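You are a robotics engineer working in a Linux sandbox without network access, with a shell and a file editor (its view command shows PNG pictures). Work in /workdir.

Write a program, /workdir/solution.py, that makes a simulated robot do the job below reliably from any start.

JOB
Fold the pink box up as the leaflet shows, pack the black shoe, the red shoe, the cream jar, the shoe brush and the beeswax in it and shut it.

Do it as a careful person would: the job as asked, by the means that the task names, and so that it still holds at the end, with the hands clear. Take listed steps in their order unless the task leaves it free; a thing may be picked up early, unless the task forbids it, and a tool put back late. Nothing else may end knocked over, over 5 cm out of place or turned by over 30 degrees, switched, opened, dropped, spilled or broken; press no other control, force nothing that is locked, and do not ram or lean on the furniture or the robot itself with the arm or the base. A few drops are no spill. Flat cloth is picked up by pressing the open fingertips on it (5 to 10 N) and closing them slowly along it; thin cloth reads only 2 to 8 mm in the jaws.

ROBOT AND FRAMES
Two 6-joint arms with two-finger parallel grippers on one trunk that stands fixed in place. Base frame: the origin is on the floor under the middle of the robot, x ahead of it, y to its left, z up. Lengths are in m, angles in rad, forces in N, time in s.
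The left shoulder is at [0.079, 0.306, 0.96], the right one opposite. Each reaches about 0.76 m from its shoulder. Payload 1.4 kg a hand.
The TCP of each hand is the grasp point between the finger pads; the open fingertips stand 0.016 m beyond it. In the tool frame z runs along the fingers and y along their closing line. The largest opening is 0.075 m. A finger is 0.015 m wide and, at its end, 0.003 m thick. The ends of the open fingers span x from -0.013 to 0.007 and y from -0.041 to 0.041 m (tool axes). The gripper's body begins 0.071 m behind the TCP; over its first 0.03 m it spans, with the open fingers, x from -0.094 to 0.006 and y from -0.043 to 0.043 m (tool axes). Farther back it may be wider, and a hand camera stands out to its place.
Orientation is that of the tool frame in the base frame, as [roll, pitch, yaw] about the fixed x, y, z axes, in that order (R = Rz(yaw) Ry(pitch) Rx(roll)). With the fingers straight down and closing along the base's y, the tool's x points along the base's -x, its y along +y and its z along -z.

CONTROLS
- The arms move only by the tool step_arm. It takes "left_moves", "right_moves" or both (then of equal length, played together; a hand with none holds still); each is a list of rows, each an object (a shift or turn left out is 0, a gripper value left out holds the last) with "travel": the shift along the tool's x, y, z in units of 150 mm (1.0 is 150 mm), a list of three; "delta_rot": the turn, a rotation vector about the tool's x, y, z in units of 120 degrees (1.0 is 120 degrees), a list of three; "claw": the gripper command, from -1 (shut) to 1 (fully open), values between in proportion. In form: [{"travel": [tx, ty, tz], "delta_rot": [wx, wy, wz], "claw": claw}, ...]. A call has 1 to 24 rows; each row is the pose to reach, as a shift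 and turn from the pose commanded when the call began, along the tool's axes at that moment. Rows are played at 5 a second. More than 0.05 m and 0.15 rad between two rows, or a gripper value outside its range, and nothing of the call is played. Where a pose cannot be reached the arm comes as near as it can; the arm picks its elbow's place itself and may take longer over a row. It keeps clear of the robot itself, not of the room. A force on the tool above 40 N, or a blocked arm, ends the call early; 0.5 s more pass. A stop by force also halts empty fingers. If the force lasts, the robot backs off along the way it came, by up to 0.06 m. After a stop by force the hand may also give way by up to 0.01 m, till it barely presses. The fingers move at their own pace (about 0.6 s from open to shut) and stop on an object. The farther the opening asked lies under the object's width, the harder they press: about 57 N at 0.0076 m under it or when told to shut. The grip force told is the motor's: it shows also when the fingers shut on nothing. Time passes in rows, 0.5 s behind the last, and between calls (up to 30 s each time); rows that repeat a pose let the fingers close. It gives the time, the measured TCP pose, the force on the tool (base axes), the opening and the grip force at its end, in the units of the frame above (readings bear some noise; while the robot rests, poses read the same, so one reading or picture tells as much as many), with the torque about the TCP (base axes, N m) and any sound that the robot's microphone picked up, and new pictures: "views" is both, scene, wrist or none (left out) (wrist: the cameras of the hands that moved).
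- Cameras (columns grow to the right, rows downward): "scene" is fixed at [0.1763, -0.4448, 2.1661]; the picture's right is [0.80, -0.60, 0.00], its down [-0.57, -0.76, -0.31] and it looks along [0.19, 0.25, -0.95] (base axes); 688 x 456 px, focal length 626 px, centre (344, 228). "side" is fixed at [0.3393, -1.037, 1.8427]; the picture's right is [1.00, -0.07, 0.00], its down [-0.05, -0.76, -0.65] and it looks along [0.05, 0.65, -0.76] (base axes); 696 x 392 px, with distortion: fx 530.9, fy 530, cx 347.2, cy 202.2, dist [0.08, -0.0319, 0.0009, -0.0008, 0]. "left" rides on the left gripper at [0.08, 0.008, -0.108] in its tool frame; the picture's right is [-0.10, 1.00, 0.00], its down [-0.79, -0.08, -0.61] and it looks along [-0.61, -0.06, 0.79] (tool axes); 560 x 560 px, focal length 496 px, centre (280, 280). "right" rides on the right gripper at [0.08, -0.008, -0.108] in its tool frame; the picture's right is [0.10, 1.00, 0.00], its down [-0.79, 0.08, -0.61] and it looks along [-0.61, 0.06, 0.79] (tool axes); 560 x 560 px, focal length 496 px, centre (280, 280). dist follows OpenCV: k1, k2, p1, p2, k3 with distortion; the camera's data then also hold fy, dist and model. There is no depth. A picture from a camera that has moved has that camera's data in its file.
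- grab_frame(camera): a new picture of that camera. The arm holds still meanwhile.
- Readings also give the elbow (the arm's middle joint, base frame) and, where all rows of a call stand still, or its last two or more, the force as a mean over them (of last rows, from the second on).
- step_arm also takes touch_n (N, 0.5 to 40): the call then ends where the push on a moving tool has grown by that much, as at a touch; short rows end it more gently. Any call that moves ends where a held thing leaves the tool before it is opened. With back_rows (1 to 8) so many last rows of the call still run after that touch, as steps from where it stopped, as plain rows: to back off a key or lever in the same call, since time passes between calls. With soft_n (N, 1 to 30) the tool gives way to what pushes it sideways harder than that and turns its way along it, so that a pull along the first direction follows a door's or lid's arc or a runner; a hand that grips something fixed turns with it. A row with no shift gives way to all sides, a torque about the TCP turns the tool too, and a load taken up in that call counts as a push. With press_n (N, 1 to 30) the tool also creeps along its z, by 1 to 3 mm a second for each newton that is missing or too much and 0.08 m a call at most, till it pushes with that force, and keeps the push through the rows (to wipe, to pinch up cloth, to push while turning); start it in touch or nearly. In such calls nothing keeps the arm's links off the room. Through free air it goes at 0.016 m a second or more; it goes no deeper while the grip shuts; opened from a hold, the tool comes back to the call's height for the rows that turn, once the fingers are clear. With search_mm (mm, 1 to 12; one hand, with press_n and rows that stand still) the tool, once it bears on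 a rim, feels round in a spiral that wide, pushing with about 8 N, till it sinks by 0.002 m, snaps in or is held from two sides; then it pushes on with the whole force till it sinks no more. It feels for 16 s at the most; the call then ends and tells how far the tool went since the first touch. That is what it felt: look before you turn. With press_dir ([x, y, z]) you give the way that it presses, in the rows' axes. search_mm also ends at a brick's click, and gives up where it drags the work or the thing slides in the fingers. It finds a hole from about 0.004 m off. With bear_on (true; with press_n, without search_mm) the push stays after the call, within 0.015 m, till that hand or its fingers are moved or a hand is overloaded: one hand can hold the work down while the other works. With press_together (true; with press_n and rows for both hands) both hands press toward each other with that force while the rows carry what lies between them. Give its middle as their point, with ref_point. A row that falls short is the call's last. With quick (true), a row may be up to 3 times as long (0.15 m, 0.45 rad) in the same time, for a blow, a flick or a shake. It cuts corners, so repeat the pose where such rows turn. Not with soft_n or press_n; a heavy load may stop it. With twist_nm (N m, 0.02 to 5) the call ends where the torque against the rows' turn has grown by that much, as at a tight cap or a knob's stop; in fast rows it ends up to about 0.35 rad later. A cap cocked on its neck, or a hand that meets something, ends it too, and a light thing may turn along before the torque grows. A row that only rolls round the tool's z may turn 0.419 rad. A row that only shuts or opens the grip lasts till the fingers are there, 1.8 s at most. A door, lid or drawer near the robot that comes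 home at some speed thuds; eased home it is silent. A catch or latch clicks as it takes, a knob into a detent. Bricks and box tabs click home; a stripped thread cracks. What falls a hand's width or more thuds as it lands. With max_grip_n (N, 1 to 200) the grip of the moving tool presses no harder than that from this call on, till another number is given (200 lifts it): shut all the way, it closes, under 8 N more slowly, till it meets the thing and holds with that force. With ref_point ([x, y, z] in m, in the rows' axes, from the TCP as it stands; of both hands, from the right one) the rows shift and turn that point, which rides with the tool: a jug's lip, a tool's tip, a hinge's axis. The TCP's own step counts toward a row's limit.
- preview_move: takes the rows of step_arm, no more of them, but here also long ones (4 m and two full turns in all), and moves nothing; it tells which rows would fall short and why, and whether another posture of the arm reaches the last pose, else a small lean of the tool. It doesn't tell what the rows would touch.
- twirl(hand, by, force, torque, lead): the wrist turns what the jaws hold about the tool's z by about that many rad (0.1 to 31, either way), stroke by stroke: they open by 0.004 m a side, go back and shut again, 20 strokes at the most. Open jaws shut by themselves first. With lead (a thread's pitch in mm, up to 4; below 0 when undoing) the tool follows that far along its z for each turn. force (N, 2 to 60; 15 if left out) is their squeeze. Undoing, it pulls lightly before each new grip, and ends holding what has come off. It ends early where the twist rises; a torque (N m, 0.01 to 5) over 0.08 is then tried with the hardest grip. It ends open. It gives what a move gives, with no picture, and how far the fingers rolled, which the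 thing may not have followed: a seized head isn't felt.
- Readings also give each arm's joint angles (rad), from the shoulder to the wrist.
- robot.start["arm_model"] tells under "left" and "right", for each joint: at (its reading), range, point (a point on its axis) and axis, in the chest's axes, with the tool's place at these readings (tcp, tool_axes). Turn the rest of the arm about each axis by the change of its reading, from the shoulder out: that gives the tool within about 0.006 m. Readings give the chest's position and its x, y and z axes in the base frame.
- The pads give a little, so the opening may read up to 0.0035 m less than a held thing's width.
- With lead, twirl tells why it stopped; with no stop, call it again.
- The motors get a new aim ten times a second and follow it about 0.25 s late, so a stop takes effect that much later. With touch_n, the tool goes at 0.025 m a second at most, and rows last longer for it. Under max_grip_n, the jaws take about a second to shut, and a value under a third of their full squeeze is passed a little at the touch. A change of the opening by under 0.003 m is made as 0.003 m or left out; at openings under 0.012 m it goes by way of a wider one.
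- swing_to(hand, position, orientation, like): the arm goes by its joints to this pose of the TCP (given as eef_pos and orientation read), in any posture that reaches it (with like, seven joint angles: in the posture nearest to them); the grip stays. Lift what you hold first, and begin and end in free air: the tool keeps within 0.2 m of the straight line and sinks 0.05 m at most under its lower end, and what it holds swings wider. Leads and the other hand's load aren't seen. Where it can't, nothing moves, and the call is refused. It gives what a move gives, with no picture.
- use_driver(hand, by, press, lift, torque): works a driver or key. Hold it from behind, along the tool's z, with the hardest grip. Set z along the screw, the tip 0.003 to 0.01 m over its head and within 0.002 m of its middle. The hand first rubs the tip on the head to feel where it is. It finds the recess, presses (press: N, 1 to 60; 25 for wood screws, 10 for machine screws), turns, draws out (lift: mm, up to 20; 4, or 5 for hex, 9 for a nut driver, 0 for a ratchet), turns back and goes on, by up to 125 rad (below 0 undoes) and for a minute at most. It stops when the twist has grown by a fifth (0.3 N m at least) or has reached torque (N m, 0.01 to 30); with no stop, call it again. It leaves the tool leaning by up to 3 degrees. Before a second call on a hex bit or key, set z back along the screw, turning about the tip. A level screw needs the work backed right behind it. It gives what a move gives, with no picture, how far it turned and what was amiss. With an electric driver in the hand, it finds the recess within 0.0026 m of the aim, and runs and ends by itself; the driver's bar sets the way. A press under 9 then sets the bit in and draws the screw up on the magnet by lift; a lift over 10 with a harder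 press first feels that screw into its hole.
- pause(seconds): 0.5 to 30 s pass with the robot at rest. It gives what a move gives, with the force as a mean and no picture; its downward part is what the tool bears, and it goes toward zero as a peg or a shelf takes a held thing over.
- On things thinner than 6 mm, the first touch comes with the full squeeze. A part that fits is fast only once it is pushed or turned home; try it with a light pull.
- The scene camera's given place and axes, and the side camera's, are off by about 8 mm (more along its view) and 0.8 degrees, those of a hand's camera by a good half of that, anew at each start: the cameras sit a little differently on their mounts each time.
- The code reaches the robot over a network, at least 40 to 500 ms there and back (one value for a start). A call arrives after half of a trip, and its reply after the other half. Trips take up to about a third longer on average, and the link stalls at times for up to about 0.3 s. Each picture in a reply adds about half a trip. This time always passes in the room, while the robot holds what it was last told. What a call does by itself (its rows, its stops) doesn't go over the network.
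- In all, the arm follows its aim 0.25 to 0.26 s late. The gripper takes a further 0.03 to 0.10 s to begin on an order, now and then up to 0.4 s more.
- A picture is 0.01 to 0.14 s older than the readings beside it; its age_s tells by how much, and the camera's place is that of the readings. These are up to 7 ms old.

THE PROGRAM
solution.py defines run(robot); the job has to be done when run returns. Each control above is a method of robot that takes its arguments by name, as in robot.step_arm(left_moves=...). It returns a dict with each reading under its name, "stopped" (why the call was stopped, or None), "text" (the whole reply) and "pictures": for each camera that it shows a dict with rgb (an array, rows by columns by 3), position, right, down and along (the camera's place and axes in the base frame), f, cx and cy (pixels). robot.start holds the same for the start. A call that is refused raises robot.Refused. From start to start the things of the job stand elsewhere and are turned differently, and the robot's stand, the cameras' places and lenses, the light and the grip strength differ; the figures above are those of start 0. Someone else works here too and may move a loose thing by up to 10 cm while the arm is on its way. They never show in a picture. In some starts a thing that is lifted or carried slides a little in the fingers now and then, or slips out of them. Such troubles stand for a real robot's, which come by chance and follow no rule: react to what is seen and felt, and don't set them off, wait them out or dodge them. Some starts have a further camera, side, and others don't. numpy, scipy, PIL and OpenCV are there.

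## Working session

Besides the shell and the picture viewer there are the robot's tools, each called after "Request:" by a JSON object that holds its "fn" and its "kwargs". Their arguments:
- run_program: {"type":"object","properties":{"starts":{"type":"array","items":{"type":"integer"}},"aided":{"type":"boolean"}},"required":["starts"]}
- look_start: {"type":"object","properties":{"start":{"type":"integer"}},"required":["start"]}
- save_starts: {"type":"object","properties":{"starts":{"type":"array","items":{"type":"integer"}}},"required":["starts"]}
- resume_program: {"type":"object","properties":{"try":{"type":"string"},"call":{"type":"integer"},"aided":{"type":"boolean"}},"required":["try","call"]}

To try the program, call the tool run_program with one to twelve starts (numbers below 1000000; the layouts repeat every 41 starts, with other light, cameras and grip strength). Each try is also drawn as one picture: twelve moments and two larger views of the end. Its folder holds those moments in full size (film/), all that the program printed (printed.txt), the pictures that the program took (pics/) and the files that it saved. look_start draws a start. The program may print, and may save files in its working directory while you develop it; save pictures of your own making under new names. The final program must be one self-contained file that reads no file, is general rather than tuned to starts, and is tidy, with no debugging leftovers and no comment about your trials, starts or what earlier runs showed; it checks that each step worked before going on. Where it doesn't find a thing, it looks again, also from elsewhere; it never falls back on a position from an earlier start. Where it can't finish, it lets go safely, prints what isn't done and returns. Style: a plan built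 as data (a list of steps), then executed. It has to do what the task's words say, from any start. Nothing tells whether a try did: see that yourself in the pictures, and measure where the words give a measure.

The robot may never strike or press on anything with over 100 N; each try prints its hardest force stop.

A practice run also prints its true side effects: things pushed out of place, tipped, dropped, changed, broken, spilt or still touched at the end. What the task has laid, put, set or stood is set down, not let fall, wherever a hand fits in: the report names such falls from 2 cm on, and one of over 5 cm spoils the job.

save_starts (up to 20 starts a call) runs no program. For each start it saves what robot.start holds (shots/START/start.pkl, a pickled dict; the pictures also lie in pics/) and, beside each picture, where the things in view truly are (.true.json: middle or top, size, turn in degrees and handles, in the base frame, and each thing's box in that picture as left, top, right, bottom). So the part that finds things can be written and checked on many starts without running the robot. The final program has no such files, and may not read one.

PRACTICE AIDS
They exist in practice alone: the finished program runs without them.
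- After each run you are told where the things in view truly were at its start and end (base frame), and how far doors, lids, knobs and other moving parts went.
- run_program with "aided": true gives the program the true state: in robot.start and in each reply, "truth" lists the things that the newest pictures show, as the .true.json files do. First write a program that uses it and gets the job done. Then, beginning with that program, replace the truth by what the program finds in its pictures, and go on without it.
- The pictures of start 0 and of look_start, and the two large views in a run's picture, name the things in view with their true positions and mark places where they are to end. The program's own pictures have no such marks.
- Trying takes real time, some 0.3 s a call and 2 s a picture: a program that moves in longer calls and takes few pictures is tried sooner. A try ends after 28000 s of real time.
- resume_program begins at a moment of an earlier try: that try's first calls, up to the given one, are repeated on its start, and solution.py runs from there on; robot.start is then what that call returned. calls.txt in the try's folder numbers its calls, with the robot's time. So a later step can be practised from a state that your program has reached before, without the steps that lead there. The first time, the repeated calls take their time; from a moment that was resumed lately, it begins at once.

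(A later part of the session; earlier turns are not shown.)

Request:
{"fn": "run_program", "kwargs": {"starts": [329,339,340,341,342,344,345,347,348,325,335,346], "aided": true}}

```text
start 329: the program ran to its end; ended at 2330 s after 1385 calls; force stops 0; side effects: none; picture: runs/114_start329/film.png
truly, at the start (base frame, m): pink box middle [0.344, -0.223, 0.741], turned 8.0 degrees; black shoe middle [0.405, 0.192, 0.755], turned -87.0 degrees; pink box inside top [0.344, -0.221, 0.743], turned 8.0 degrees; red shoe middle [0.219, 0.231, 0.755], turned 99.0 degrees; cream jar middle [0.224, -0.447, 0.755], turned -135.0 degrees; shoe brush middle [0.494, -0.509, 0.753], turned 10.0 degrees; beeswax middle [0.475, -0.415, 0.751], turned 65.0 degrees; pink box left front ear middle [0.217, -0.334, 0.741], turned to 0.0 degrees (shut 90.0, open 0.0); pink box left side middle [0.203, -0.243, 0.741], turned to 0.0 degrees (shut 90.0, open 0.0); pink box front wall middle [0.357, -0.312, 0.741], turned to -0.0 degrees (shut 90.0, open 0.0); pink box wall top middle [0.36, -0.336, 0.741], turned to -0.0 degrees (shut 90.0, open 0.0); pink box inner wall middle [0.364, -0.359, 0.741], turned to 0.0 degrees (shut 90.0, open 0.0); pink box left back ear middle [0.191, -0.155, 0.741], turned to 0.0 degrees (shut 90.0, open 0.0); pink box back wall middle [0.331, -0.134, 0.741], turned to -0.0 degrees (shut 90.0, open 0.0); pink box right front ear middle [0.498, -0.293, 0.741], turned to 0.0 degrees (shut 90.0, open 0.0); pink box right side middle [0.485, -0.203, 0.741], turned to 0.0 degrees (shut 90.0, open 0.0)
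truly, at the end (base frame, m): pink box middle [0.39, -0.091, 0.741], turned 22.0 degrees; black shoe middle [0.355, -0.432, 0.755], turned -122.0 degrees; pink box inside top [0.389, -0.089, 0.743], turned 22.0 degrees; red shoe middle [0.422, -0.052, 0.758], turned -57.0 degrees; cream jar middle [0.32, -0.141, 0.758], turned -28.0 degrees; shoe brush middle [0.322, -0.078, 0.756], turned 112.0 degrees; beeswax middle [0.369, -0.124, 0.754], turned 112.0 degrees; orange last forepart middle [0.277, -0.595, 0.767], turned -90.0 degrees; red last forepart middle [0.277, -0.68, 0.767], turned -90.0 degrees; green last forepart middle [0.277, -0.765, 0.767], turned -90.0 degrees; yellow last forepart middle [0.422, -0.68, 0.767], turned -90.0 degrees; blue last forepart middle [0.422, -0.765, 0.767], turned -90.0 degrees
truly, parts that move: pink box left front ear turns from 90 (shut) to 0 (open) degrees: 0 at the start, -34.6 to 153 on the way, 89.5 at the end; pink box left side turns from 90 (shut) to 0 (open) degrees: 0 at the start, 0 to 149.5 on the way, 89.3 at the end; pink box front wall turns from 90 (shut) to 0 (open) degrees: -0 at the start, -0 to 91.4 on the way, 89.3 at the end; pink box wall top turns from 90 (shut) to 0 (open) degrees: -0 at the start, -0 to 98.3 on the way, 84.8 at the end; pink box inner wall turns from 90 (shut) to 0 (open) degrees: 0 at the start, 0 to 110.3 on the way, 94.2 at the end; pink box left back ear turns from 90 (shut) to 0 (open) degrees: 0 at the start, -35.2 to 153 on the way, 89.2 at the end; pink box back wall turns from 90 (shut) to 0 (open) degrees: -0 at the start, -1.3 to 87.4 on the way, 30.5 at the end; pink box right front ear turns from 90 (shut) to 0 (open) degrees: 0 at the start, -43.7 to 153.1 on the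 way, 89.5 at the end
Setback: the black shoe is not where it was
Setback: the black shoe is not where it was
Setback: there is no place for the box at which the arms can go on
Setback: there is no place for the box at which the arms can go on
Setback: there is no place for the box at which the arms can go on
Setback: there is no place for the box at which the arms can go on
Setback: there is no place for the box at which the arms can go on
Setback: there is no place for the box at which the arms can go on
Setback: there is no place for the box at which the arms can go on
Setback: there is no place for the box at which the arms can go on
Setback: there is no place for the box at which the arms can go on
Setback: there is no place for the box at which the arms can go on
Setback: there is no place for the box at which the arms can go on
Not done: pack the things; shut the lid

start 339: the program ran to its end; ended at 1607 s after 849 calls; force stops 0; side effects: none; picture: runs/114_start339/film.png
truly, at the start (base frame, m): pink box middle [0.522, -0.094, 0.741], turned -23.0 degrees; black shoe middle [0.385, 0.218, 0.755], turned 162.0 degrees; pink box inside top [0.522, -0.093, 0.743], turned -23.0 degrees; red shoe middle [0.485, 0.268, 0.755], turned 19.0 degrees; cream jar middle [0.558, -0.346, 0.755], turned 175.0 degrees; shoe brush middle [0.573, -0.453, 0.753], turned -92.0 degrees; beeswax middle [0.363, -0.323, 0.751], turned 11.0 degrees; pink box left front ear middle [0.355, -0.122, 0.741], turned to 0.0 degrees (shut 90.0, open 0.0); pink box inner wall middle [0.467, -0.22, 0.741], turned to 0.0 degrees (shut 90.0, open 0.0); pink box left side middle [0.391, -0.038, 0.741], turned to 0.0 degrees (shut 90.0, open 0.0); pink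 box wall top middle [0.477, -0.199, 0.741], turned to -0.0 degrees (shut 90.0, open 0.0); pink box front wall middle [0.486, -0.177, 0.741], turned to -0.0 degrees (shut 90.0, open 0.0); pink box left back ear middle [0.427, 0.044, 0.741], turned to 0.0 degrees (shut 90.0, open 0.0); pink box left lid wing middle [0.471, 0.121, 0.741], turned to 0.0 degrees (shut 90.0, open 0.0); pink box right front ear middle [0.616, -0.235, 0.741], turned to 0.0 degrees (shut 90.0, open 0.0); pink box back wall middle [0.558, -0.012, 0.741], turned to -0.0 degrees (shut 90.0, open 0.0)
truly, at the end (base frame, m): pink box middle [0.401, 0.1, 0.741], turned 30.0 degrees; black shoe middle [0.462, 0.103, 0.758], turned 121.0 degrees; pink box inside top [0.4, 0.102, 0.743], turned 30.0 degrees; red shoe middle [0.428, 0.152, 0.758], turned 119.0 degrees; cream jar middle [0.339, 0.038, 0.758], turned -148.0 degrees; shoe brush middle [0.326, 0.104, 0.756], turned 120.0 degrees; beeswax middle [0.381, 0.068, 0.754], turned 119.0 degrees; orange last forepart middle [0.426, -0.545, 0.767], turned -90.0 degrees; red last forepart middle [0.427, -0.63, 0.767], turned -90.0 degrees; green last forepart middle [0.426, -0.715, 0.767], turned -90.0 degrees; yellow last forepart middle [0.571, -0.63, 0.767], turned -90.0 degrees
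truly, parts that move: pink box left front ear turns from 90 (shut) to 0 (open) degrees: 0 at the start, -27.8 to 153.1 on the way, 89.5 at the end; pink box inner wall turns from 90 (shut) to 0 (open) degrees: 0 at the start, 0 to 110.3 on the way, 94.5 at the end; pink box left side turns from 90 (shut) to 0 (open) degrees: 0 at the start, 0 to 147.8 on the way, 88.9 at the end; pink box wall top turns from 90 (shut) to 0 (open) degrees: -0 at the start, -0.1 to 98.3 on the way, 84.5 at the end; pink box front wall turns from 90 (shut) to 0 (open) degrees: -0 at the start, -1.7 to 91.3 on the way, 89.3 at the end; pink box left back ear turns from 90 (shut) to 0 (open) degrees: 0 at the start, -27.8 to 153.3 on the way, 89.3 at the end; pink box left lid wing turns from 90 (shut) to 0 (open) degrees: 0 at the start, -0.1 to 149.9 on the way, 87.7 at the end; pink box right front ear turns from 90 (shut) to 0 (open) degrees: 0 at the start, -33 to 152.5 on the way, 89.5 at the end
The box is folded, packed and shut.

start 340: the program ran to its end; ended at 1320 s after 781 calls; force stops 0; side effects: none; picture: runs/114_start340/film.png
truly, at the start (base frame, m): pink box middle [0.392, -0.116, 0.741], turned 4.0 degrees; black shoe middle [0.406, 0.237, 0.755], turned -4.0 degrees; pink box inside top [0.392, -0.115, 0.743], turned 4.0 degrees; red shoe middle [0.235, 0.298, 0.755], turned -171.0 degrees; cream jar middle [0.286, -0.345, 0.755], turned 31.0 degrees; shoe brush middle [0.546, -0.447, 0.753], turned -171.0 degrees; beeswax middle [0.34, -0.432, 0.751], turned 28.0 degrees; pink box inner wall middle [0.4, -0.253, 0.741], turned to 0.0 degrees (shut 90.0, open 0.0); pink box wall top middle [0.399, -0.23, 0.741], turned to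 -0.0 degrees (shut 90.0, open 0.0); pink box left front ear middle [0.256, -0.216, 0.741], turned to 0.0 degrees (shut 90.0, open 0.0); pink box front wall middle [0.397, -0.206, 0.741], turned to -0.0 degrees (shut 90.0, open 0.0); orange last forepart middle [0.276, -0.545, 0.767], turned -90.0 degrees; pink box lid flap middle [0.376, 0.138, 0.741], turned to 0.0 degrees (shut 90.0, open 0.0); pink box left side middle [0.25, -0.125, 0.741], turned to 0.0 degrees (shut 90.0, open 0.0); pink box right front ear middle [0.539, -0.199, 0.741], turned to 0.0 degrees (shut 90.0, open 0.0); red last forepart middle [0.277, -0.63, 0.767], turned -90.0 degrees
truly, at the end (base frame, m): pink box middle [0.302, 0.051, 0.741], turned -178.0 degrees; black shoe middle [0.254, 0.074, 0.758], turned -89.0 degrees; pink box inside top [0.302, 0.049, 0.743], turned -178.0 degrees; red shoe middle [0.261, 0.015, 0.758], turned -87.0 degrees; cream jar middle [0.384, 0.076, 0.758], turned 10.0 degrees; shoe brush middle [0.366, 0.015, 0.756], turned -86.0 degrees; beeswax middle [0.338, 0.072, 0.754], turned 90.0 degrees; orange last forepart middle [0.276, -0.545, 0.767], turned -90.0 degrees; red last forepart middle [0.277, -0.63, 0.767], turned -90.0 degrees; green last forepart middle [0.276, -0.715, 0.767], turned -90.0 degrees; yellow last forepart middle [0.421, -0.63, 0.767], turned -90.0 degrees; blue last forepart middle [0.421, -0.715, 0.767], turned -90.0 degrees
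truly, parts that move: pink box inner wall turns from 90 (shut) to 0 (open) degrees: 0 at the start, -0.2 to 102.6 on the way, 92.8 at the end; pink box wall top turns from 90 (shut) to 0 (open) degrees: -0 at the start, -0.3 to 97.7 on the way, 86.2 at the end; pink box left front ear turns from 90 (shut) to 0 (open) degrees: 0 at the start, -37.3 to 153.1 on the way, 89.5 at the end; pink box front wall turns from 90 (shut) to 0 (open) degrees: -0 at the start, -1 to 91.5 on the way, 89.3 at the end; pink box lid flap turns from 90 (shut) to 0 (open) degrees: 0 at the start, -0.2 to 115.9 on the way, 84 at the end; pink box left side turns from 90 (shut) to 0 (open) degrees: 0 at the start, 0 to 150.2 on the way, 89.5 at the end; pink box right front ear turns from 90 (shut) to 0 (open) degrees: 0 at the start, -41.1 to 152.6 on the way, 89.5 at the end; pink box lid turns from 90 (shut) to 0 (open) degrees: 0 at the start, -3.5 to 95.4 on the way, 95.4 at the end
The box is folded, packed and shut.

start 341: the program ran to its end; ended at 1524 s after 859 calls; force stops 0; side effects: none; picture: runs/114_start341/film.png
truly, at the start (base frame, m): pink box middle [0.389, -0.031, 0.741], turned 83.0 degrees; black shoe middle [0.304, 0.188, 0.755], turned -98.0 degrees; pink box inside top [0.387, -0.031, 0.743], turned 83.0 degrees; red shoe middle [0.495, 0.293, 0.755], turned -88.0 degrees; cream jar middle [0.281, -0.302, 0.755], turned 167.0 degrees; shoe brush middle [0.376, -0.294, 0.753], turned -69.0 degrees; beeswax middle [0.474, -0.319, 0.751], turned -65.0 degrees; pink box left side middle [0.37, -0.172, 0.741], turned to 0.0 degrees (shut 90.0, open 0.0); pink box back wall middle [0.3, -0.02, 0.741], turned to -0.0 degrees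 (shut 90.0, open 0.0); pink box lid middle [0.216, -0.009, 0.741], turned to -0.0 degrees (shut 90.0, open 0.0); pink box right lid wing middle [0.23, 0.123, 0.741], turned to 0.0 degrees (shut 90.0, open 0.0); pink box right back ear middle [0.319, 0.121, 0.741], turned to 0.0 degrees (shut 90.0, open 0.0); pink box left back ear middle [0.282, -0.16, 0.741], turned to 0.0 degrees (shut 90.0, open 0.0); pink box left front ear middle [0.461, -0.184, 0.741], turned to 0.0 degrees (shut 90.0, open 0.0); pink box lid flap middle [0.136, 0.002, 0.741], turned to -0.0 degrees (shut 90.0, open 0.0); pink box right side middle [0.407, 0.11, 0.741], turned to 0.0 degrees (shut 90.0, open 0.0)
truly, at the end (base frame, m): pink box middle [0.316, 0.026, 0.741], turned -179.0 degrees; black shoe middle [0.27, 0.045, 0.758], turned -90.0 degrees; pink box inside top [0.316, 0.024, 0.743], turned -179.0 degrees; red shoe middle [0.27, -0.008, 0.758], turned -89.0 degrees; cream jar middle [0.397, 0.044, 0.758], turned 110.0 degrees; shoe brush middle [0.379, -0.019, 0.756], turned 95.0 degrees; beeswax middle [0.353, 0.041, 0.754], turned 82.0 degrees; red last forepart middle [0.327, -0.58, 0.767], turned -90.0 degrees; orange last forepart middle [0.326, -0.495, 0.767], turned -90.0 degrees; green last forepart middle [0.326, -0.665, 0.767], turned -90.0 degrees; yellow last forepart middle [0.471, -0.58, 0.767], turned -90.0 degrees; blue last forepart middle [0.471, -0.665, 0.767], turned -90.0 degrees
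truly, parts that move: pink box left side turns from 90 (shut) to 0 (open) degrees: 0 at the start, 0 to 149.5 on the way, 89.2 at the end; pink box back wall turns from 90 (shut) to 0 (open) degrees: -0 at the start, -1.3 to 90.6 on the way, 87.1 at the end; pink box lid turns from 90 (shut) to 0 (open) degrees: -0 at the start, -3.8 to 95.8 on the way, 95.8 at the end; pink box right lid wing turns from 90 (shut) to 0 (open) degrees: 0 at the start, 0 to 149.4 on the way, 87.3 at the end; pink box right back ear turns from 90 (shut) to 0 (open) degrees: 0 at the start, -37.6 to 152.5 on the way, 89.3 at the end; pink box left back ear turns from 90 (shut) to 0 (open) degrees: 0 at the start, -34.8 to 152.9 on the way, 89.3 at the end; pink box left front ear turns from 90 (shut) to 0 (open) degrees: 0 at the start, -34.3 to 153 on the way, 89.5 at the end; pink box lid flap turns from 90 (shut) to 0 (open) degrees: -0 at the start, -0 to 115 on the way, 83.6 at the end
Setback: the right side slipped off the finger
Setback: the right side is not between the jaws
Setback: the red shoe is not where it was
The box is folded, packed and shut.

start 342: the program ran to its end; ended at 1702 s after 878 calls; force stops 1, the hardest at 40 N; side effects: none; picture: runs/114_start342/film.png
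truly, at the start (base frame, m): pink box middle [0.391, -0.106, 0.741], turned 4.0 degrees; black shoe middle [0.527, 0.266, 0.755], turned 134.0 degrees; pink box inside top [0.391, -0.104, 0.743], turned 4.0 degrees; red shoe middle [0.283, 0.29, 0.755], turned -101.0 degrees; cream jar middle [0.225, -0.388, 0.755], turned 39.0 degrees; shoe brush middle [0.59, -0.312, 0.753], turned 122.0 degrees; beeswax middle [0.389, -0.375, 0.751], turned -120.0 degrees; pink box left lid wing middle [0.246, 0.06, 0.741], turned to 0.0 degrees (shut 90.0, open 0.0); pink box left back ear middle [0.243, -0.028, 0.741], turned to 0.0 degrees (shut 90.0, open 0.0); pink box inner wall middle [0.402, -0.243, 0.741], turned to 0.0 degrees (shut 90.0, open 0.0); pink box wall top middle [0.4, -0.219, 0.741], turned to -0.0 degrees (shut 90.0, open 0.0); pink box front wall middle [0.398, -0.195, 0.741], turned to -0.0 degrees (shut 90.0, open 0.0); pink box lid middle [0.378, 0.068, 0.741], turned to -0.0 degrees (shut 90.0, open 0.0); pink box back wall middle [0.384, -0.016, 0.741], turned to -0.0 degrees (shut 90.0, open 0.0); pink box left side middle [0.25, -0.117, 0.741], turned to 0.0 degrees (shut 90.0, open 0.0); pink box left front ear middle [0.257, -0.208, 0.741], turned to 0.0 degrees (shut 90.0, open 0.0)
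truly, at the end (base frame, m): pink box middle [0.394, -0.066, 0.741], turned 151.0 degrees; black shoe middle [0.367, -0.021, 0.758], turned 62.0 degrees; pink box inside top [0.393, -0.068, 0.743], turned 151.0 degrees; red shoe middle [0.337, -0.073, 0.758], turned -119.0 degrees; cream jar middle [0.476, -0.085, 0.758], turned -174.0 degrees; shoe brush middle [0.429, -0.129, 0.756], turned 61.0 degrees; beeswax middle [0.433, -0.064, 0.754], turned -116.0 degrees; red last forepart middle [0.327, -0.58, 0.767], turned -90.0 degrees; orange last forepart middle [0.326, -0.495, 0.767], turned -90.0 degrees; green last forepart middle [0.326, -0.665, 0.767], turned -90.0 degrees; yellow last forepart middle [0.471, -0.58, 0.767], turned -90.0 degrees; blue last forepart middle [0.471, -0.665, 0.767], turned -90.0 degrees
truly, parts that move: pink box left lid wing turns from 90 (shut) to 0 (open) degrees: 0 at the start, -0.1 to 149.2 on the way, 87.4 at the end; pink box left back ear turns from 90 (shut) to 0 (open) degrees: 0 at the start, -41.8 to 151.2 on the way, 89.3 at the end; pink box inner wall turns from 90 (shut) to 0 (open) degrees: 0 at the start, -0.3 to 110.4 on the way, 95.9 at the end; pink box wall top turns from 90 (shut) to 0 (open) degrees: -0 at the start, -0.2 to 97.5 on the way, 83 at the end; pink box front wall turns from 90 (shut) to 0 (open) degrees: -0 at the start, -0.3 to 91.4 on the way, 89.3 at the end; pink box lid turns from 90 (shut) to 0 (open) degrees: -0 at the start, -3.8 to 95.8 on the way, 95.8 at the end; pink box back wall turns from 90 (shut) to 0 (open) degrees: -0 at the start, -6.1 to 90.7 on the way, 87.1 at the end; pink box left side turns from 90 (shut) to 0 (open) degrees: 0 at the start, 0 to 151.1 on the way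, 90.1 at the end
Setback: a move was stopped (stopped in row 13 (right hand): the force on the tool passed its limit at 40 N (the readings are from after the stop); the commanded pose is now the measured one)
Setback: the black shoe is not where it was
The box is folded, packed and shut.

start 344: the program ran to its end; ended at 1546 s after 887 calls; force stops 0; side effects: none; picture: runs/114_start344/film.png
truly, at the start (base frame, m): pink box middle [0.421, -0.085, 0.741], turned 17.0 degrees; black shoe middle [0.292, 0.264, 0.755], turned 176.0 degrees; pink box inside top [0.421, -0.083, 0.743], turned 17.0 degrees; red shoe middle [0.424, 0.359, 0.755], turned 116.0 degrees; cream jar middle [0.427, -0.477, 0.755], turned -19.0 degrees; shoe brush middle [0.569, -0.272, 0.753], turned 6.0 degrees; beeswax middle [0.257, -0.336, 0.751], turned 12.0 degrees; pink box left lid wing middle [0.242, 0.045, 0.741], turned to 0.0 degrees (shut 90.0, open 0.0); pink box left front ear middle [0.313, -0.214, 0.741], turned to 0.0 degrees (shut 90.0, open 0.0); pink box left back ear middle [0.259, -0.042, 0.741], turned to 0.0 degrees (shut 90.0, open 0.0); pink box inner wall middle [0.462, -0.215, 0.741], turned to 0.0 degrees (shut 90.0, open 0.0); pink box wall top middle [0.455, -0.193, 0.741], turned to -0.0 degrees (shut 90.0, open 0.0); pink box lid middle [0.369, 0.082, 0.741], turned to -0.0 degrees (shut 90.0, open 0.0); pink box front wall middle [0.448, -0.17, 0.741], turned to -0.0 degrees (shut 90.0, open 0.0); pink box back wall middle [0.394, 0.001, 0.741], turned to -0.0 degrees (shut 90.0, open 0.0); pink box left side middle [0.286, -0.127, 0.741], turned to 0.0 degrees (shut 90.0, open 0.0)
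truly, at the end (base frame, m): pink box middle [0.311, 0.048, 0.741], turned -172.0 degrees; black shoe middle [0.256, 0.063, 0.758], turned -82.0 degrees; pink box inside top [0.311, 0.046, 0.743], turned -172.0 degrees; red shoe middle [0.27, 0.012, 0.758], turned 99.0 degrees; cream jar middle [0.389, 0.082, 0.758], turned 144.0 degrees; shoe brush middle [0.379, 0.018, 0.756], turned 98.0 degrees; beeswax middle [0.34, 0.073, 0.754], turned -80.0 degrees; red last forepart middle [0.327, -0.58, 0.767], turned -90.0 degrees; orange last forepart middle [0.326, -0.495, 0.767], turned -90.0 degrees; green last forepart middle [0.326, -0.665, 0.767], turned -90.0 degrees; yellow last forepart middle [0.471, -0.58, 0.767], turned -90.0 degrees; blue last forepart middle [0.471, -0.665, 0.767], turned -90.0 degrees
truly, parts that move: pink box left lid wing turns from 90 (shut) to 0 (open) degrees: 0 at the start, 0 to 148.6 on the way, 87.1 at the end; pink box left front ear turns from 90 (shut) to 0 (open) degrees: 0 at the start, -35.2 to 153 on the way, 89.5 at the end; pink box left back ear turns from 90 (shut) to 0 (open) degrees: 0 at the start, -35.8 to 151.9 on the way, 89.3 at the end; pink box inner wall turns from 90 (shut) to 0 (open) degrees: 0 at the start, -0.1 to 107.9 on the way, 94.2 at the end; pink box wall top turns from 90 (shut) to 0 (open) degrees: -0 at the start, -0.2 to 98.2 on the way, 84.8 at the end; pink box lid turns from 90 (shut) to 0 (open) degrees: -0 at the start, -1.2 to 95.8 on the way, 95.8 at the end; pink box front wall turns from 90 (shut) to 0 (open) degrees: -0 at the start, -1 to 91.4 on the way, 89.3 at the end; pink box back wall turns from 90 (shut) to 0 (open) degrees: -0 at the start, -0.5 to 90.6 on the way, 87.1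 at the end
Setback: the left side is not between the jaws
Setback: the shoe brush is not where it was
The box is folded, packed and shut.

start 345: the program ran to its end; ended at 1461 s after 896 calls; force stops 0; side effects: none; picture: runs/114_start345/film.png
truly, at the start (base frame, m): pink box middle [0.39, -0.256, 0.741], turned 11.0 degrees; black shoe middle [0.501, 0.128, 0.755], turned -153.0 degrees; pink box inside top [0.389, -0.255, 0.743], turned 11.0 degrees; red shoe middle [0.388, 0.197, 0.755], turned -6.0 degrees; cream jar middle [0.528, -0.483, 0.755], turned -1.0 degrees; shoe brush middle [0.467, -0.58, 0.753], turned -150.0 degrees; beeswax middle [0.397, -0.483, 0.751], turned -14.0 degrees; pink box left front ear middle [0.267, -0.372, 0.741], turned to 0.0 degrees (shut 90.0, open 0.0); pink box inner wall middle [0.415, -0.391, 0.741], turned to 0.0 degrees (shut 90.0, open 0.0); pink box wall top middle [0.41, -0.368, 0.741], turned to -0.0 degrees (shut 90.0, open 0.0); pink box front wall middle [0.406, -0.345, 0.741], turned to -0.0 degrees (shut 90.0, open 0.0); pink box left side middle [0.25, -0.283, 0.741], turned to 0.0 degrees (shut 90.0, open 0.0); orange last forepart middle [0.326, -0.645, 0.767], turned -90.0 degrees; pink box left back ear middle [0.234, -0.195, 0.741], turned to 0.0 degrees (shut 90.0, open 0.0); pink box back wall middle [0.373, -0.168, 0.741], turned to -0.0 degrees (shut 90.0, open 0.0); pink box right front ear middle [0.546, -0.32, 0.741], turned to 0.0 degrees (shut 90.0, open 0.0)
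truly, at the end (base frame, m): pink box middle [0.309, -0.027, 0.741], turned -1.0 degrees; black shoe middle [0.357, -0.049, 0.758], turned -88.0 degrees; pink box inside top [0.309, -0.025, 0.743], turned -1.0 degrees; red shoe middle [0.36, 0.007, 0.758], turned -91.0 degrees; cream jar middle [0.229, -0.045, 0.758], turned -85.0 degrees; shoe brush middle [0.254, 0.013, 0.756], turned -91.0 degrees; beeswax middle [0.273, -0.047, 0.754], turned -91.0 degrees; orange last forepart middle [0.326, -0.645, 0.767], turned -90.0 degrees; red last forepart middle [0.327, -0.73, 0.767], turned -90.0 degrees; green last forepart middle [0.326, -0.815, 0.767], turned -90.0 degrees; yellow last forepart middle [0.471, -0.73, 0.767], turned -90.0 degrees; blue last forepart middle [0.471, -0.815, 0.767], turned -90.0 degrees
truly, parts that move: pink box left front ear turns from 90 (shut) to 0 (open) degrees: 0 at the start, -43.8 to 145 on the way, 89.5 at the end; pink box inner wall turns from 90 (shut) to 0 (open) degrees: 0 at the start, 0 to 110.9 on the way, 99.3 at the end; pink box wall top turns from 90 (shut) to 0 (open) degrees: -0 at the start, -0.2 to 97.3 on the way, 79.5 at the end; pink box front wall turns from 90 (shut) to 0 (open) degrees: -0 at the start, -1.7 to 91 on the way, 89.4 at the end; pink box left side turns from 90 (shut) to 0 (open) degrees: 0 at the start, 0 to 151.8 on the way, 89.8 at the end; pink box left back ear turns from 90 (shut) to 0 (open) degrees: 0 at the start, -44.4 to 152 on the way, 89.3 at the end; pink box back wall turns from 90 (shut) to 0 (open) degrees: -0 at the start, -0.8 to 90.6 on the way, 87.1 at the end; pink box right front ear turns from 90 (shut) to 0 (open) degrees: 0 at the start, -32.8 to 153 on the way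, 89.5 at the end
Setback: the box is not where it was
Setback: the box is not where it was
The box is folded, packed and shut.

start 347: the program ran to its end; ended at 1359 s after 757 calls; force stops 0; side effects: none; picture: runs/114_start347/film.png
truly, at the start (base frame, m): pink box middle [0.426, -0.145, 0.741], turned -11.0 degrees; black shoe middle [0.421, 0.212, 0.755], turned 8.0 degrees; pink box inside top [0.426, -0.143, 0.743], turned -11.0 degrees; red shoe middle [0.525, 0.265, 0.755], turned -63.0 degrees; cream jar middle [0.514, -0.403, 0.755], turned 36.0 degrees; shoe brush middle [0.393, -0.477, 0.753], turned -104.0 degrees; beeswax middle [0.371, -0.4, 0.751], turned -7.0 degrees; pink box left lid wing middle [0.329, 0.054, 0.741], turned to 0.0 degrees (shut 90.0, open 0.0); pink box left back ear middle [0.303, -0.031, 0.741], turned to 0.0 degrees (shut 90.0, open 0.0); pink box left side middle [0.286, -0.118, 0.741], turned to 0.0 degrees (shut 90.0, open 0.0); pink box lid middle [0.458, 0.027, 0.741], turned to -0.0 degrees (shut 90.0, open 0.0); pink box back wall middle [0.443, -0.056, 0.741], turned to -0.0 degrees (shut 90.0, open 0.0); pink box lid flap middle [0.473, 0.105, 0.741], turned to 0.0 degrees (shut 90.0, open 0.0); pink box left front ear middle [0.27, -0.208, 0.741], turned to 0.0 degrees (shut 90.0, open 0.0); pink box inner wall middle [0.401, -0.279, 0.741], turned to 0.0 degrees (shut 90.0, open 0.0); pink box wall top middle [0.405, -0.256, 0.741], turned to -0.0 degrees (shut 90.0, open 0.0)
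truly, at the end (base frame, m): pink box middle [0.308, -0.029, 0.741], turned -1.0 degrees; black shoe middle [0.357, -0.056, 0.758], turned -93.0 degrees; pink box inside top [0.308, -0.028, 0.743], turned -1.0 degrees; red shoe middle [0.359, -0.001, 0.758], turned -88.0 degrees; cream jar middle [0.225, -0.047, 0.758], turned 8.0 degrees; shoe brush middle [0.249, 0.013, 0.756], turned -97.0 degrees; beeswax middle [0.271, -0.048, 0.754], turned -90.0 degrees; orange last forepart middle [0.376, -0.545, 0.767], turned -90.0 degrees; red last forepart middle [0.377, -0.63, 0.767], turned -90.0 degrees; green last forepart middle [0.376, -0.715, 0.767], turned -90.0 degrees; yellow last forepart middle [0.521, -0.63, 0.767], turned -90.0 degrees; blue last forepart middle [0.521, -0.715, 0.767], turned -90.0 degrees
truly, parts that move: pink box left lid wing turns from 90 (shut) to 0 (open) degrees: 0 at the start, 0 to 148.3 on the way, 87.4 at the end; pink box left back ear turns from 90 (shut) to 0 (open) degrees: 0 at the start, -41.1 to 152.8 on the way, 89.3 at the end; pink box left side turns from 90 (shut) to 0 (open) degrees: 0 at the start, 0 to 150.9 on the way, 89.9 at the end; pink box lid turns from 90 (shut) to 0 (open) degrees: -0 at the start, -2.6 to 95.8 on the way, 95.8 at the end; pink box back wall turns from 90 (shut) to 0 (open) degrees: -0 at the start, -6.1 to 90.6 on the way, 87.1 at the end; pink box lid flap turns from 90 (shut) to 0 (open) degrees: 0 at the start, 0 to 116.4 on the way, 83.6 at the end; pink box left front ear turns from 90 (shut) to 0 (open) degrees: 0 at the start, -40.5 to 152.8 on the way, 89.5 at the end; pink box inner wall turns from 90 (shut) to 0 (open) degrees: 0 at the start, 0 to 111.2 on the way, 94.7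 at the end
The box is folded, packed and shut.

start 348: the program ran to its end; ended at 1376 s after 783 calls; force stops 0; side effects: none; picture: runs/114_start348/film.png
truly, at the start (base frame, m): pink box middle [0.448, -0.174, 0.741], turned -6.0 degrees; black shoe middle [0.485, 0.171, 0.755], turned -109.0 degrees; pink box inside top [0.448, -0.173, 0.743], turned -6.0 degrees; red shoe middle [0.338, 0.174, 0.755], turned -178.0 degrees; cream jar middle [0.617, -0.48, 0.755], turned -115.0 degrees; shoe brush middle [0.486, -0.409, 0.753], turned 83.0 degrees; beeswax middle [0.382, -0.442, 0.751], turned 172.0 degrees; orange last forepart middle [0.376, -0.595, 0.767], turned -90.0 degrees; pink box left lid wing middle [0.334, 0.015, 0.741], turned to 0.0 degrees (shut 90.0, open 0.0); red last forepart middle [0.377, -0.68, 0.767], turned -90.0 degrees; pink box left back ear middle [0.315, -0.072, 0.741], turned to 0.0 degrees (shut 90.0, open 0.0); green last forepart middle [0.376, -0.765, 0.767], turned -90.0 degrees; pink box left side middle [0.306, -0.16, 0.741], turned to 0.0 degrees (shut 90.0, open 0.0); pink box lid middle [0.465, -0.001, 0.741], turned to -0.0 degrees (shut 90.0, open 0.0); pink box lid flap middle [0.473, 0.079, 0.741], turned to 0.0 degrees (shut 90.0, open 0.0); pink box back wall middle [0.457, -0.085, 0.741], turned to -0.0 degrees (shut 90.0, open 0.0)
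truly, at the end (base frame, m): pink box middle [0.351, 0.01, 0.741], turned -179.0 degrees; black shoe middle [0.307, 0.034, 0.758], turned -88.0 degrees; pink box inside top [0.351, 0.008, 0.743], turned -179.0 degrees; red shoe middle [0.308, -0.023, 0.758], turned 86.0 degrees; cream jar middle [0.436, 0.034, 0.758], turned -56.0 degrees; shoe brush middle [0.411, -0.028, 0.756], turned -89.0 degrees; beeswax middle [0.386, 0.03, 0.754], turned -88.0 degrees; orange last forepart middle [0.376, -0.595, 0.767], turned -90.0 degrees; red last forepart middle [0.377, -0.68, 0.767], turned -90.0 degrees; green last forepart middle [0.376, -0.765, 0.767], turned -90.0 degrees; yellow last forepart middle [0.521, -0.68, 0.767], turned -90.0 degrees; blue last forepart middle [0.521, -0.765, 0.767], turned -90.0 degrees
truly, parts that move: pink box left lid wing turns from 90 (shut) to 0 (open) degrees: 0 at the start, 0 to 148.5 on the way, 87.4 at the end; pink box left back ear turns from 90 (shut) to 0 (open) degrees: 0 at the start, -41.2 to 152.5 on the way, 89.3 at the end; pink box left side turns from 90 (shut) to 0 (open) degrees: 0 at the start, 0 to 151 on the way, 89.9 at the end; pink box lid turns from 90 (shut) to 0 (open) degrees: -0 at the start, -1.5 to 95.9 on the way, 95.9 at the end; pink box lid flap turns from 90 (shut) to 0 (open) degrees: 0 at the start, 0 to 115.6 on the way, 83.6 at the end; pink box back wall turns from 90 (shut) to 0 (open) degrees: -0 at the start, -5.9 to 90.6 on the way, 87.1 at the end; pink box left front ear turns from 90 (shut) to 0 (open) degrees: 0 at the start, -40.6 to 153 on the way, 89.5 at the end; pink box inner wall turns from 90 (shut) to 0 (open) degrees: 0 at the start, -0.1 to 109.6 on the way, 97.2 at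 the end
Setback: the black shoe is not where it was
The box is folded, packed and shut.

start 325: the program ran to its end; ended at 1761 s after 1083 calls; force stops 0; side effects: none; picture: runs/114_start325/film.png
truly, at the start (base frame, m): pink box middle [0.474, -0.204, 0.741], turned 1.0 degrees; black shoe middle [0.521, 0.165, 0.755], turned -112.0 degrees; pink box inside top [0.474, -0.202, 0.743], turned 1.0 degrees; red shoe middle [0.581, 0.286, 0.755], turned -69.0 degrees; cream jar middle [0.384, -0.468, 0.755], turned -64.0 degrees; shoe brush middle [0.69, -0.385, 0.753], turned -152.0 degrees; beeswax middle [0.567, -0.405, 0.751], turned -172.0 degrees; pink box left side middle [0.332, -0.205, 0.741], turned to 0.0 degrees (shut 90.0, open 0.0); pink box left front ear middle [0.333, -0.297, 0.741], turned to 0.0 degrees (shut 90.0, open 0.0); pink box left back ear middle [0.331, -0.116, 0.741], turned to 0.0 degrees (shut 90.0, open 0.0); pink box front wall middle [0.475, -0.293, 0.741], turned to -0.0 degrees (shut 90.0, open 0.0); pink box wall top middle [0.475, -0.317, 0.741], turned to -0.0 degrees (shut 90.0, open 0.0); pink box inner wall middle [0.475, -0.34, 0.741], turned to 0.0 degrees (shut 90.0, open 0.0); pink box back wall middle [0.473, -0.114, 0.741], turned to -0.0 degrees (shut 90.0, open 0.0); pink box left lid wing middle [0.339, -0.028, 0.741], turned to 0.0 degrees (shut 90.0, open 0.0); pink box lid middle [0.472, -0.029, 0.741], turned to -0.0 degrees (shut 90.0, open 0.0)
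truly, at the end (base frame, m): pink box middle [0.444, -0.123, 0.741], turned 145.0 degrees; black shoe middle [0.419, -0.077, 0.758], turned -125.0 degrees; pink box inside top [0.443, -0.125, 0.743], turned 145.0 degrees; red shoe middle [0.385, -0.124, 0.758], turned -127.0 degrees; cream jar middle [0.524, -0.155, 0.758], turned -99.0 degrees; shoe brush middle [0.469, -0.192, 0.756], turned 54.0 degrees; beeswax middle [0.485, -0.124, 0.754], turned -125.0 degrees; orange last forepart middle [0.426, -0.595, 0.767], turned -90.0 degrees; red last forepart middle [0.427, -0.68, 0.767], turned -90.0 degrees; green last forepart middle [0.426, -0.765, 0.767], turned -90.0 degrees; yellow last forepart middle [0.571, -0.68, 0.767], turned -90.0 degrees
truly, parts that move: pink box left side turns from 90 (shut) to 0 (open) degrees: 0 at the start, 0 to 147.7 on the way, 88.7 at the end; pink box left front ear turns from 90 (shut) to 0 (open) degrees: 0 at the start, -27.8 to 152.4 on the way, 89.5 at the end; pink box left back ear turns from 90 (shut) to 0 (open) degrees: 0 at the start, -27.8 to 152.9 on the way, 89.3 at the end; pink box front wall turns from 90 (shut) to 0 (open) degrees: -0 at the start, -0 to 91.3 on the way, 89.4 at the end; pink box wall top turns from 90 (shut) to 0 (open) degrees: -0 at the start, -0 to 98.3 on the way, 78.9 at the end; pink box inner wall turns from 90 (shut) to 0 (open) degrees: 0 at the start, 0 to 112.4 on the way, 99.9 at the end; pink box back wall turns from 90 (shut) to 0 (open) degrees: -0 at the start, -2.4 to 90.6 on the way, 87.1 at the end; pink box left lid wing turns from 90 (shut) to 0 (open) degrees: 0 at the start, 0 to 148.6 on the way, 87.3 at the end
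Setback: the left arm's calibration did not come out
Setback: there is no place to put the black shoe aside
Setback: there is no place to put the black shoe aside
Setback: the left side is not between the jaws
Setback: the left side is not between the jaws
Setback: the left side is not between the jaws
Setback: the left side is not between the jaws
Setback: the shoe brush did not come down to its place
The box is folded, packed and shut.

start 335: the program ran to its end; ended at 1374 s after 815 calls; force stops 0; side effects: none; picture: runs/114_start335/film.png
truly, at the start (base frame, m): pink box middle [0.485, -0.169, 0.741], turned 12.0 degrees; black shoe middle [0.36, 0.208, 0.755], turned -85.0 degrees; pink box inside top [0.485, -0.168, 0.743], turned 12.0 degrees; red shoe middle [0.583, 0.215, 0.755], turned 178.0 degrees; cream jar middle [0.438, -0.402, 0.755], turned 103.0 degrees; shoe brush middle [0.62, -0.454, 0.753], turned -61.0 degrees; beeswax middle [0.522, -0.384, 0.751], turned 82.0 degrees; pink box left lid wing middle [0.319, -0.024, 0.741], turned to 0.0 degrees (shut 90.0, open 0.0); orange last forepart middle [0.376, -0.595, 0.767], turned -90.0 degrees; red last forepart middle [0.377, -0.68, 0.767], turned -90.0 degrees; pink box left back ear middle [0.328, -0.112, 0.741], turned to 0.0 degrees (shut 90.0, open 0.0); pink box lid flap middle [0.432, 0.08, 0.741], turned to 0.0 degrees (shut 90.0, open 0.0); pink box lid middle [0.449, 0.001, 0.741], turned to 0.0 degrees (shut 90.0, open 0.0); green last forepart middle [0.376, -0.765, 0.767], turned -90.0 degrees; pink box back wall middle [0.466, -0.081, 0.741], turned to -0.0 degrees (shut 90.0, open 0.0); pink box left side middle [0.346, -0.199, 0.741], turned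 to 0.0 degrees (shut 90.0, open 0.0)
truly, at the end (base frame, m): pink box middle [0.415, -0.099, 0.741], turned 150.0 degrees; black shoe middle [0.388, -0.055, 0.758], turned -120.0 degrees; pink box inside top [0.414, -0.101, 0.743], turned 150.0 degrees; red shoe middle [0.359, -0.105, 0.758], turned -120.0 degrees; cream jar middle [0.502, -0.122, 0.758], turned 110.0 degrees; shoe brush middle [0.453, -0.167, 0.756], turned -120.0 degrees; beeswax middle [0.46, -0.098, 0.754], turned -114.0 degrees; orange last forepart middle [0.376, -0.595, 0.767], turned -90.0 degrees; red last forepart middle [0.377, -0.68, 0.767], turned -90.0 degrees; green last forepart middle [0.376, -0.765, 0.767], turned -90.0 degrees; yellow last forepart middle [0.521, -0.68, 0.767], turned -90.0 degrees; blue last forepart middle [0.521, -0.765, 0.767], turned -90.0 degrees
truly, parts that move: pink box left lid wing turns from 90 (shut) to 0 (open) degrees: 0 at the start, 0 to 148.7 on the way, 87.3 at the end; pink box left back ear turns from 90 (shut) to 0 (open) degrees: 0 at the start, -24 to 151.6 on the way, 89.3 at the end; pink box lid flap turns from 90 (shut) to 0 (open) degrees: 0 at the start, 0 to 115.9 on the way, 83.7 at the end; pink box lid turns from 90 (shut) to 0 (open) degrees: 0 at the start, -1 to 95.8 on the way, 95.8 at the end; pink box back wall turns from 90 (shut) to 0 (open) degrees: -0 at the start, -0.9 to 90.7 on the way, 87.1 at the end; pink box left side turns from 90 (shut) to 0 (open) degrees: 0 at the start, 0 to 146 on the way, 88.8 at the end; pink box left front ear turns from 90 (shut) to 0 (open) degrees: 0 at the start, -23.6 to 152.3 on the way, 89.5 at the end; pink box right lid wing turns from 90 (shut) to 0 (open) degrees: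 0 at the start, 0 to 149.6 on the way, 87.4 at the end
The box is folded, packed and shut.

start 346: the program ran to its end; ended at 1654 s after 928 calls; force stops 0; side effects: none; picture: runs/114_start346/film.png
truly, at the start (base frame, m): pink box middle [0.369, -0.078, 0.741], turned -2.0 degrees; black shoe middle [0.467, 0.286, 0.755], turned 96.0 degrees; pink box inside top [0.369, -0.077, 0.743], turned -2.0 degrees; red shoe middle [0.308, 0.339, 0.755], turned -48.0 degrees; cream jar middle [0.199, -0.373, 0.755], turned 26.0 degrees; shoe brush middle [0.521, -0.323, 0.753], turned -135.0 degrees; beeswax middle [0.433, -0.295, 0.751], turned -139.0 degrees; pink box lid middle [0.376, 0.096, 0.741], turned to -0.0 degrees (shut 90.0, open 0.0); pink box inner wall middle [0.363, -0.215, 0.741], turned to 0.0 degrees (shut 90.0, open 0.0); pink box wall top middle [0.364, -0.192, 0.741], turned to -0.0 degrees (shut 90.0, open 0.0); pink box back wall middle [0.372, 0.011, 0.741], turned to -0.0 degrees (shut 90.0, open 0.0); pink box left lid wing middle [0.244, 0.104, 0.741], turned to 0.0 degrees (shut 90.0, open 0.0); pink box front wall middle [0.365, -0.168, 0.741], turned to -0.0 degrees (shut 90.0, open 0.0); pink box left back ear middle [0.231, 0.017, 0.741], turned to 0.0 degrees (shut 90.0, open 0.0); pink box lid flap middle [0.379, 0.176, 0.741], turned to 0.0 degrees (shut 90.0, open 0.0); pink box left front ear middle [0.223, -0.164, 0.741], turned to 0.0 degrees (shut 90.0, open 0.0)
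truly, at the end (base frame, m): pink box middle [0.467, -0.175, 0.741], turned 136.0 degrees; black shoe middle [0.452, -0.125, 0.758], turned -136.0 degrees; pink box inside top [0.466, -0.176, 0.743], turned 136.0 degrees; red shoe middle [0.409, -0.167, 0.758], turned -136.0 degrees; cream jar middle [0.199, -0.373, 0.755], turned 26.0 degrees; shoe brush middle [0.485, -0.25, 0.756], turned 50.0 degrees; beeswax middle [0.508, -0.187, 0.754], turned 46.0 degrees; red last forepart middle [0.327, -0.53, 0.767], turned -90.0 degrees; green last forepart middle [0.326, -0.615, 0.767], turned -90.0 degrees; orange last forepart middle [0.326, -0.445, 0.767], turned -90.0 degrees; pink box lid flap middle [0.319, -0.326, 0.845], turned to 66.9 degrees (shut 90.0, open 0.0); yellow last forepart middle [0.471, -0.53, 0.767], turned -90.0 degrees; blue last forepart middle [0.471, -0.615, 0.767], turned -90.0 degrees; pink box left lid wing middle [0.444, -0.367, 0.81], turned to 87.3 degrees (shut 90.0, open 0.0); pink box lid middle [0.356, -0.289, 0.796], turned to -0.7 degrees (shut 90.0, open 0.0); pink box right lid wing middle [0.275, -0.202, 0.81], turned to 87.2 degrees (shut 90.0, open 0.0)
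truly, parts that move: pink box lid turns from 90 (shut) to 0 (open) degrees: -0 at the start, -1.2 to 12.9 on the way, -0.7 at the end; pink box inner wall turns from 90 (shut) to 0 (open) degrees: 0 at the start, -0.2 to 109.5 on the way, 95.5 at the end; pink box wall top turns from 90 (shut) to 0 (open) degrees: -0 at the start, -0.2 to 98.3 on the way, 83.4 at the end; pink box back wall turns from 90 (shut) to 0 (open) degrees: -0 at the start, -1.1 to 41.5 on the way, 31.6 at the end; pink box left lid wing turns from 90 (shut) to 0 (open) degrees: 0 at the start, 0 to 149.2 on the way, 87.3 at the end; pink box front wall turns from 90 (shut) to 0 (open) degrees: -0 at the start, -0.7 to 91.5 on the way, 89.3 at the end; pink box left back ear turns from 90 (shut) to 0 (open) degrees: 0 at the start, -24.7 to 152.4 on the way, 86.9 at the end; pink box lid flap turns from 90 (shut) to 0 (open) degrees: 0 at the start, -0.1 to 115.5 on the way, 66.9 at the end
Setback: the shoe brush is not where it was
Setback: the shoe brush is not where it was
Setback: the shoe brush is not where it was
Setback: the cream jar is not where it was
Setback: the cream jar is not where it was
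Setback: the cream jar is not where it was
Setback: the cream jar is not where it was
Setback: the cream jar is not where it was
Setback: the cream jar is not where it was
Setback: the cream jar is not where it was
Setback: the cream jar is not where it was
Setback: the cream jar is not where it was
Setback: the cream jar is not where it was
Not done: pack the things; shut the lid
```

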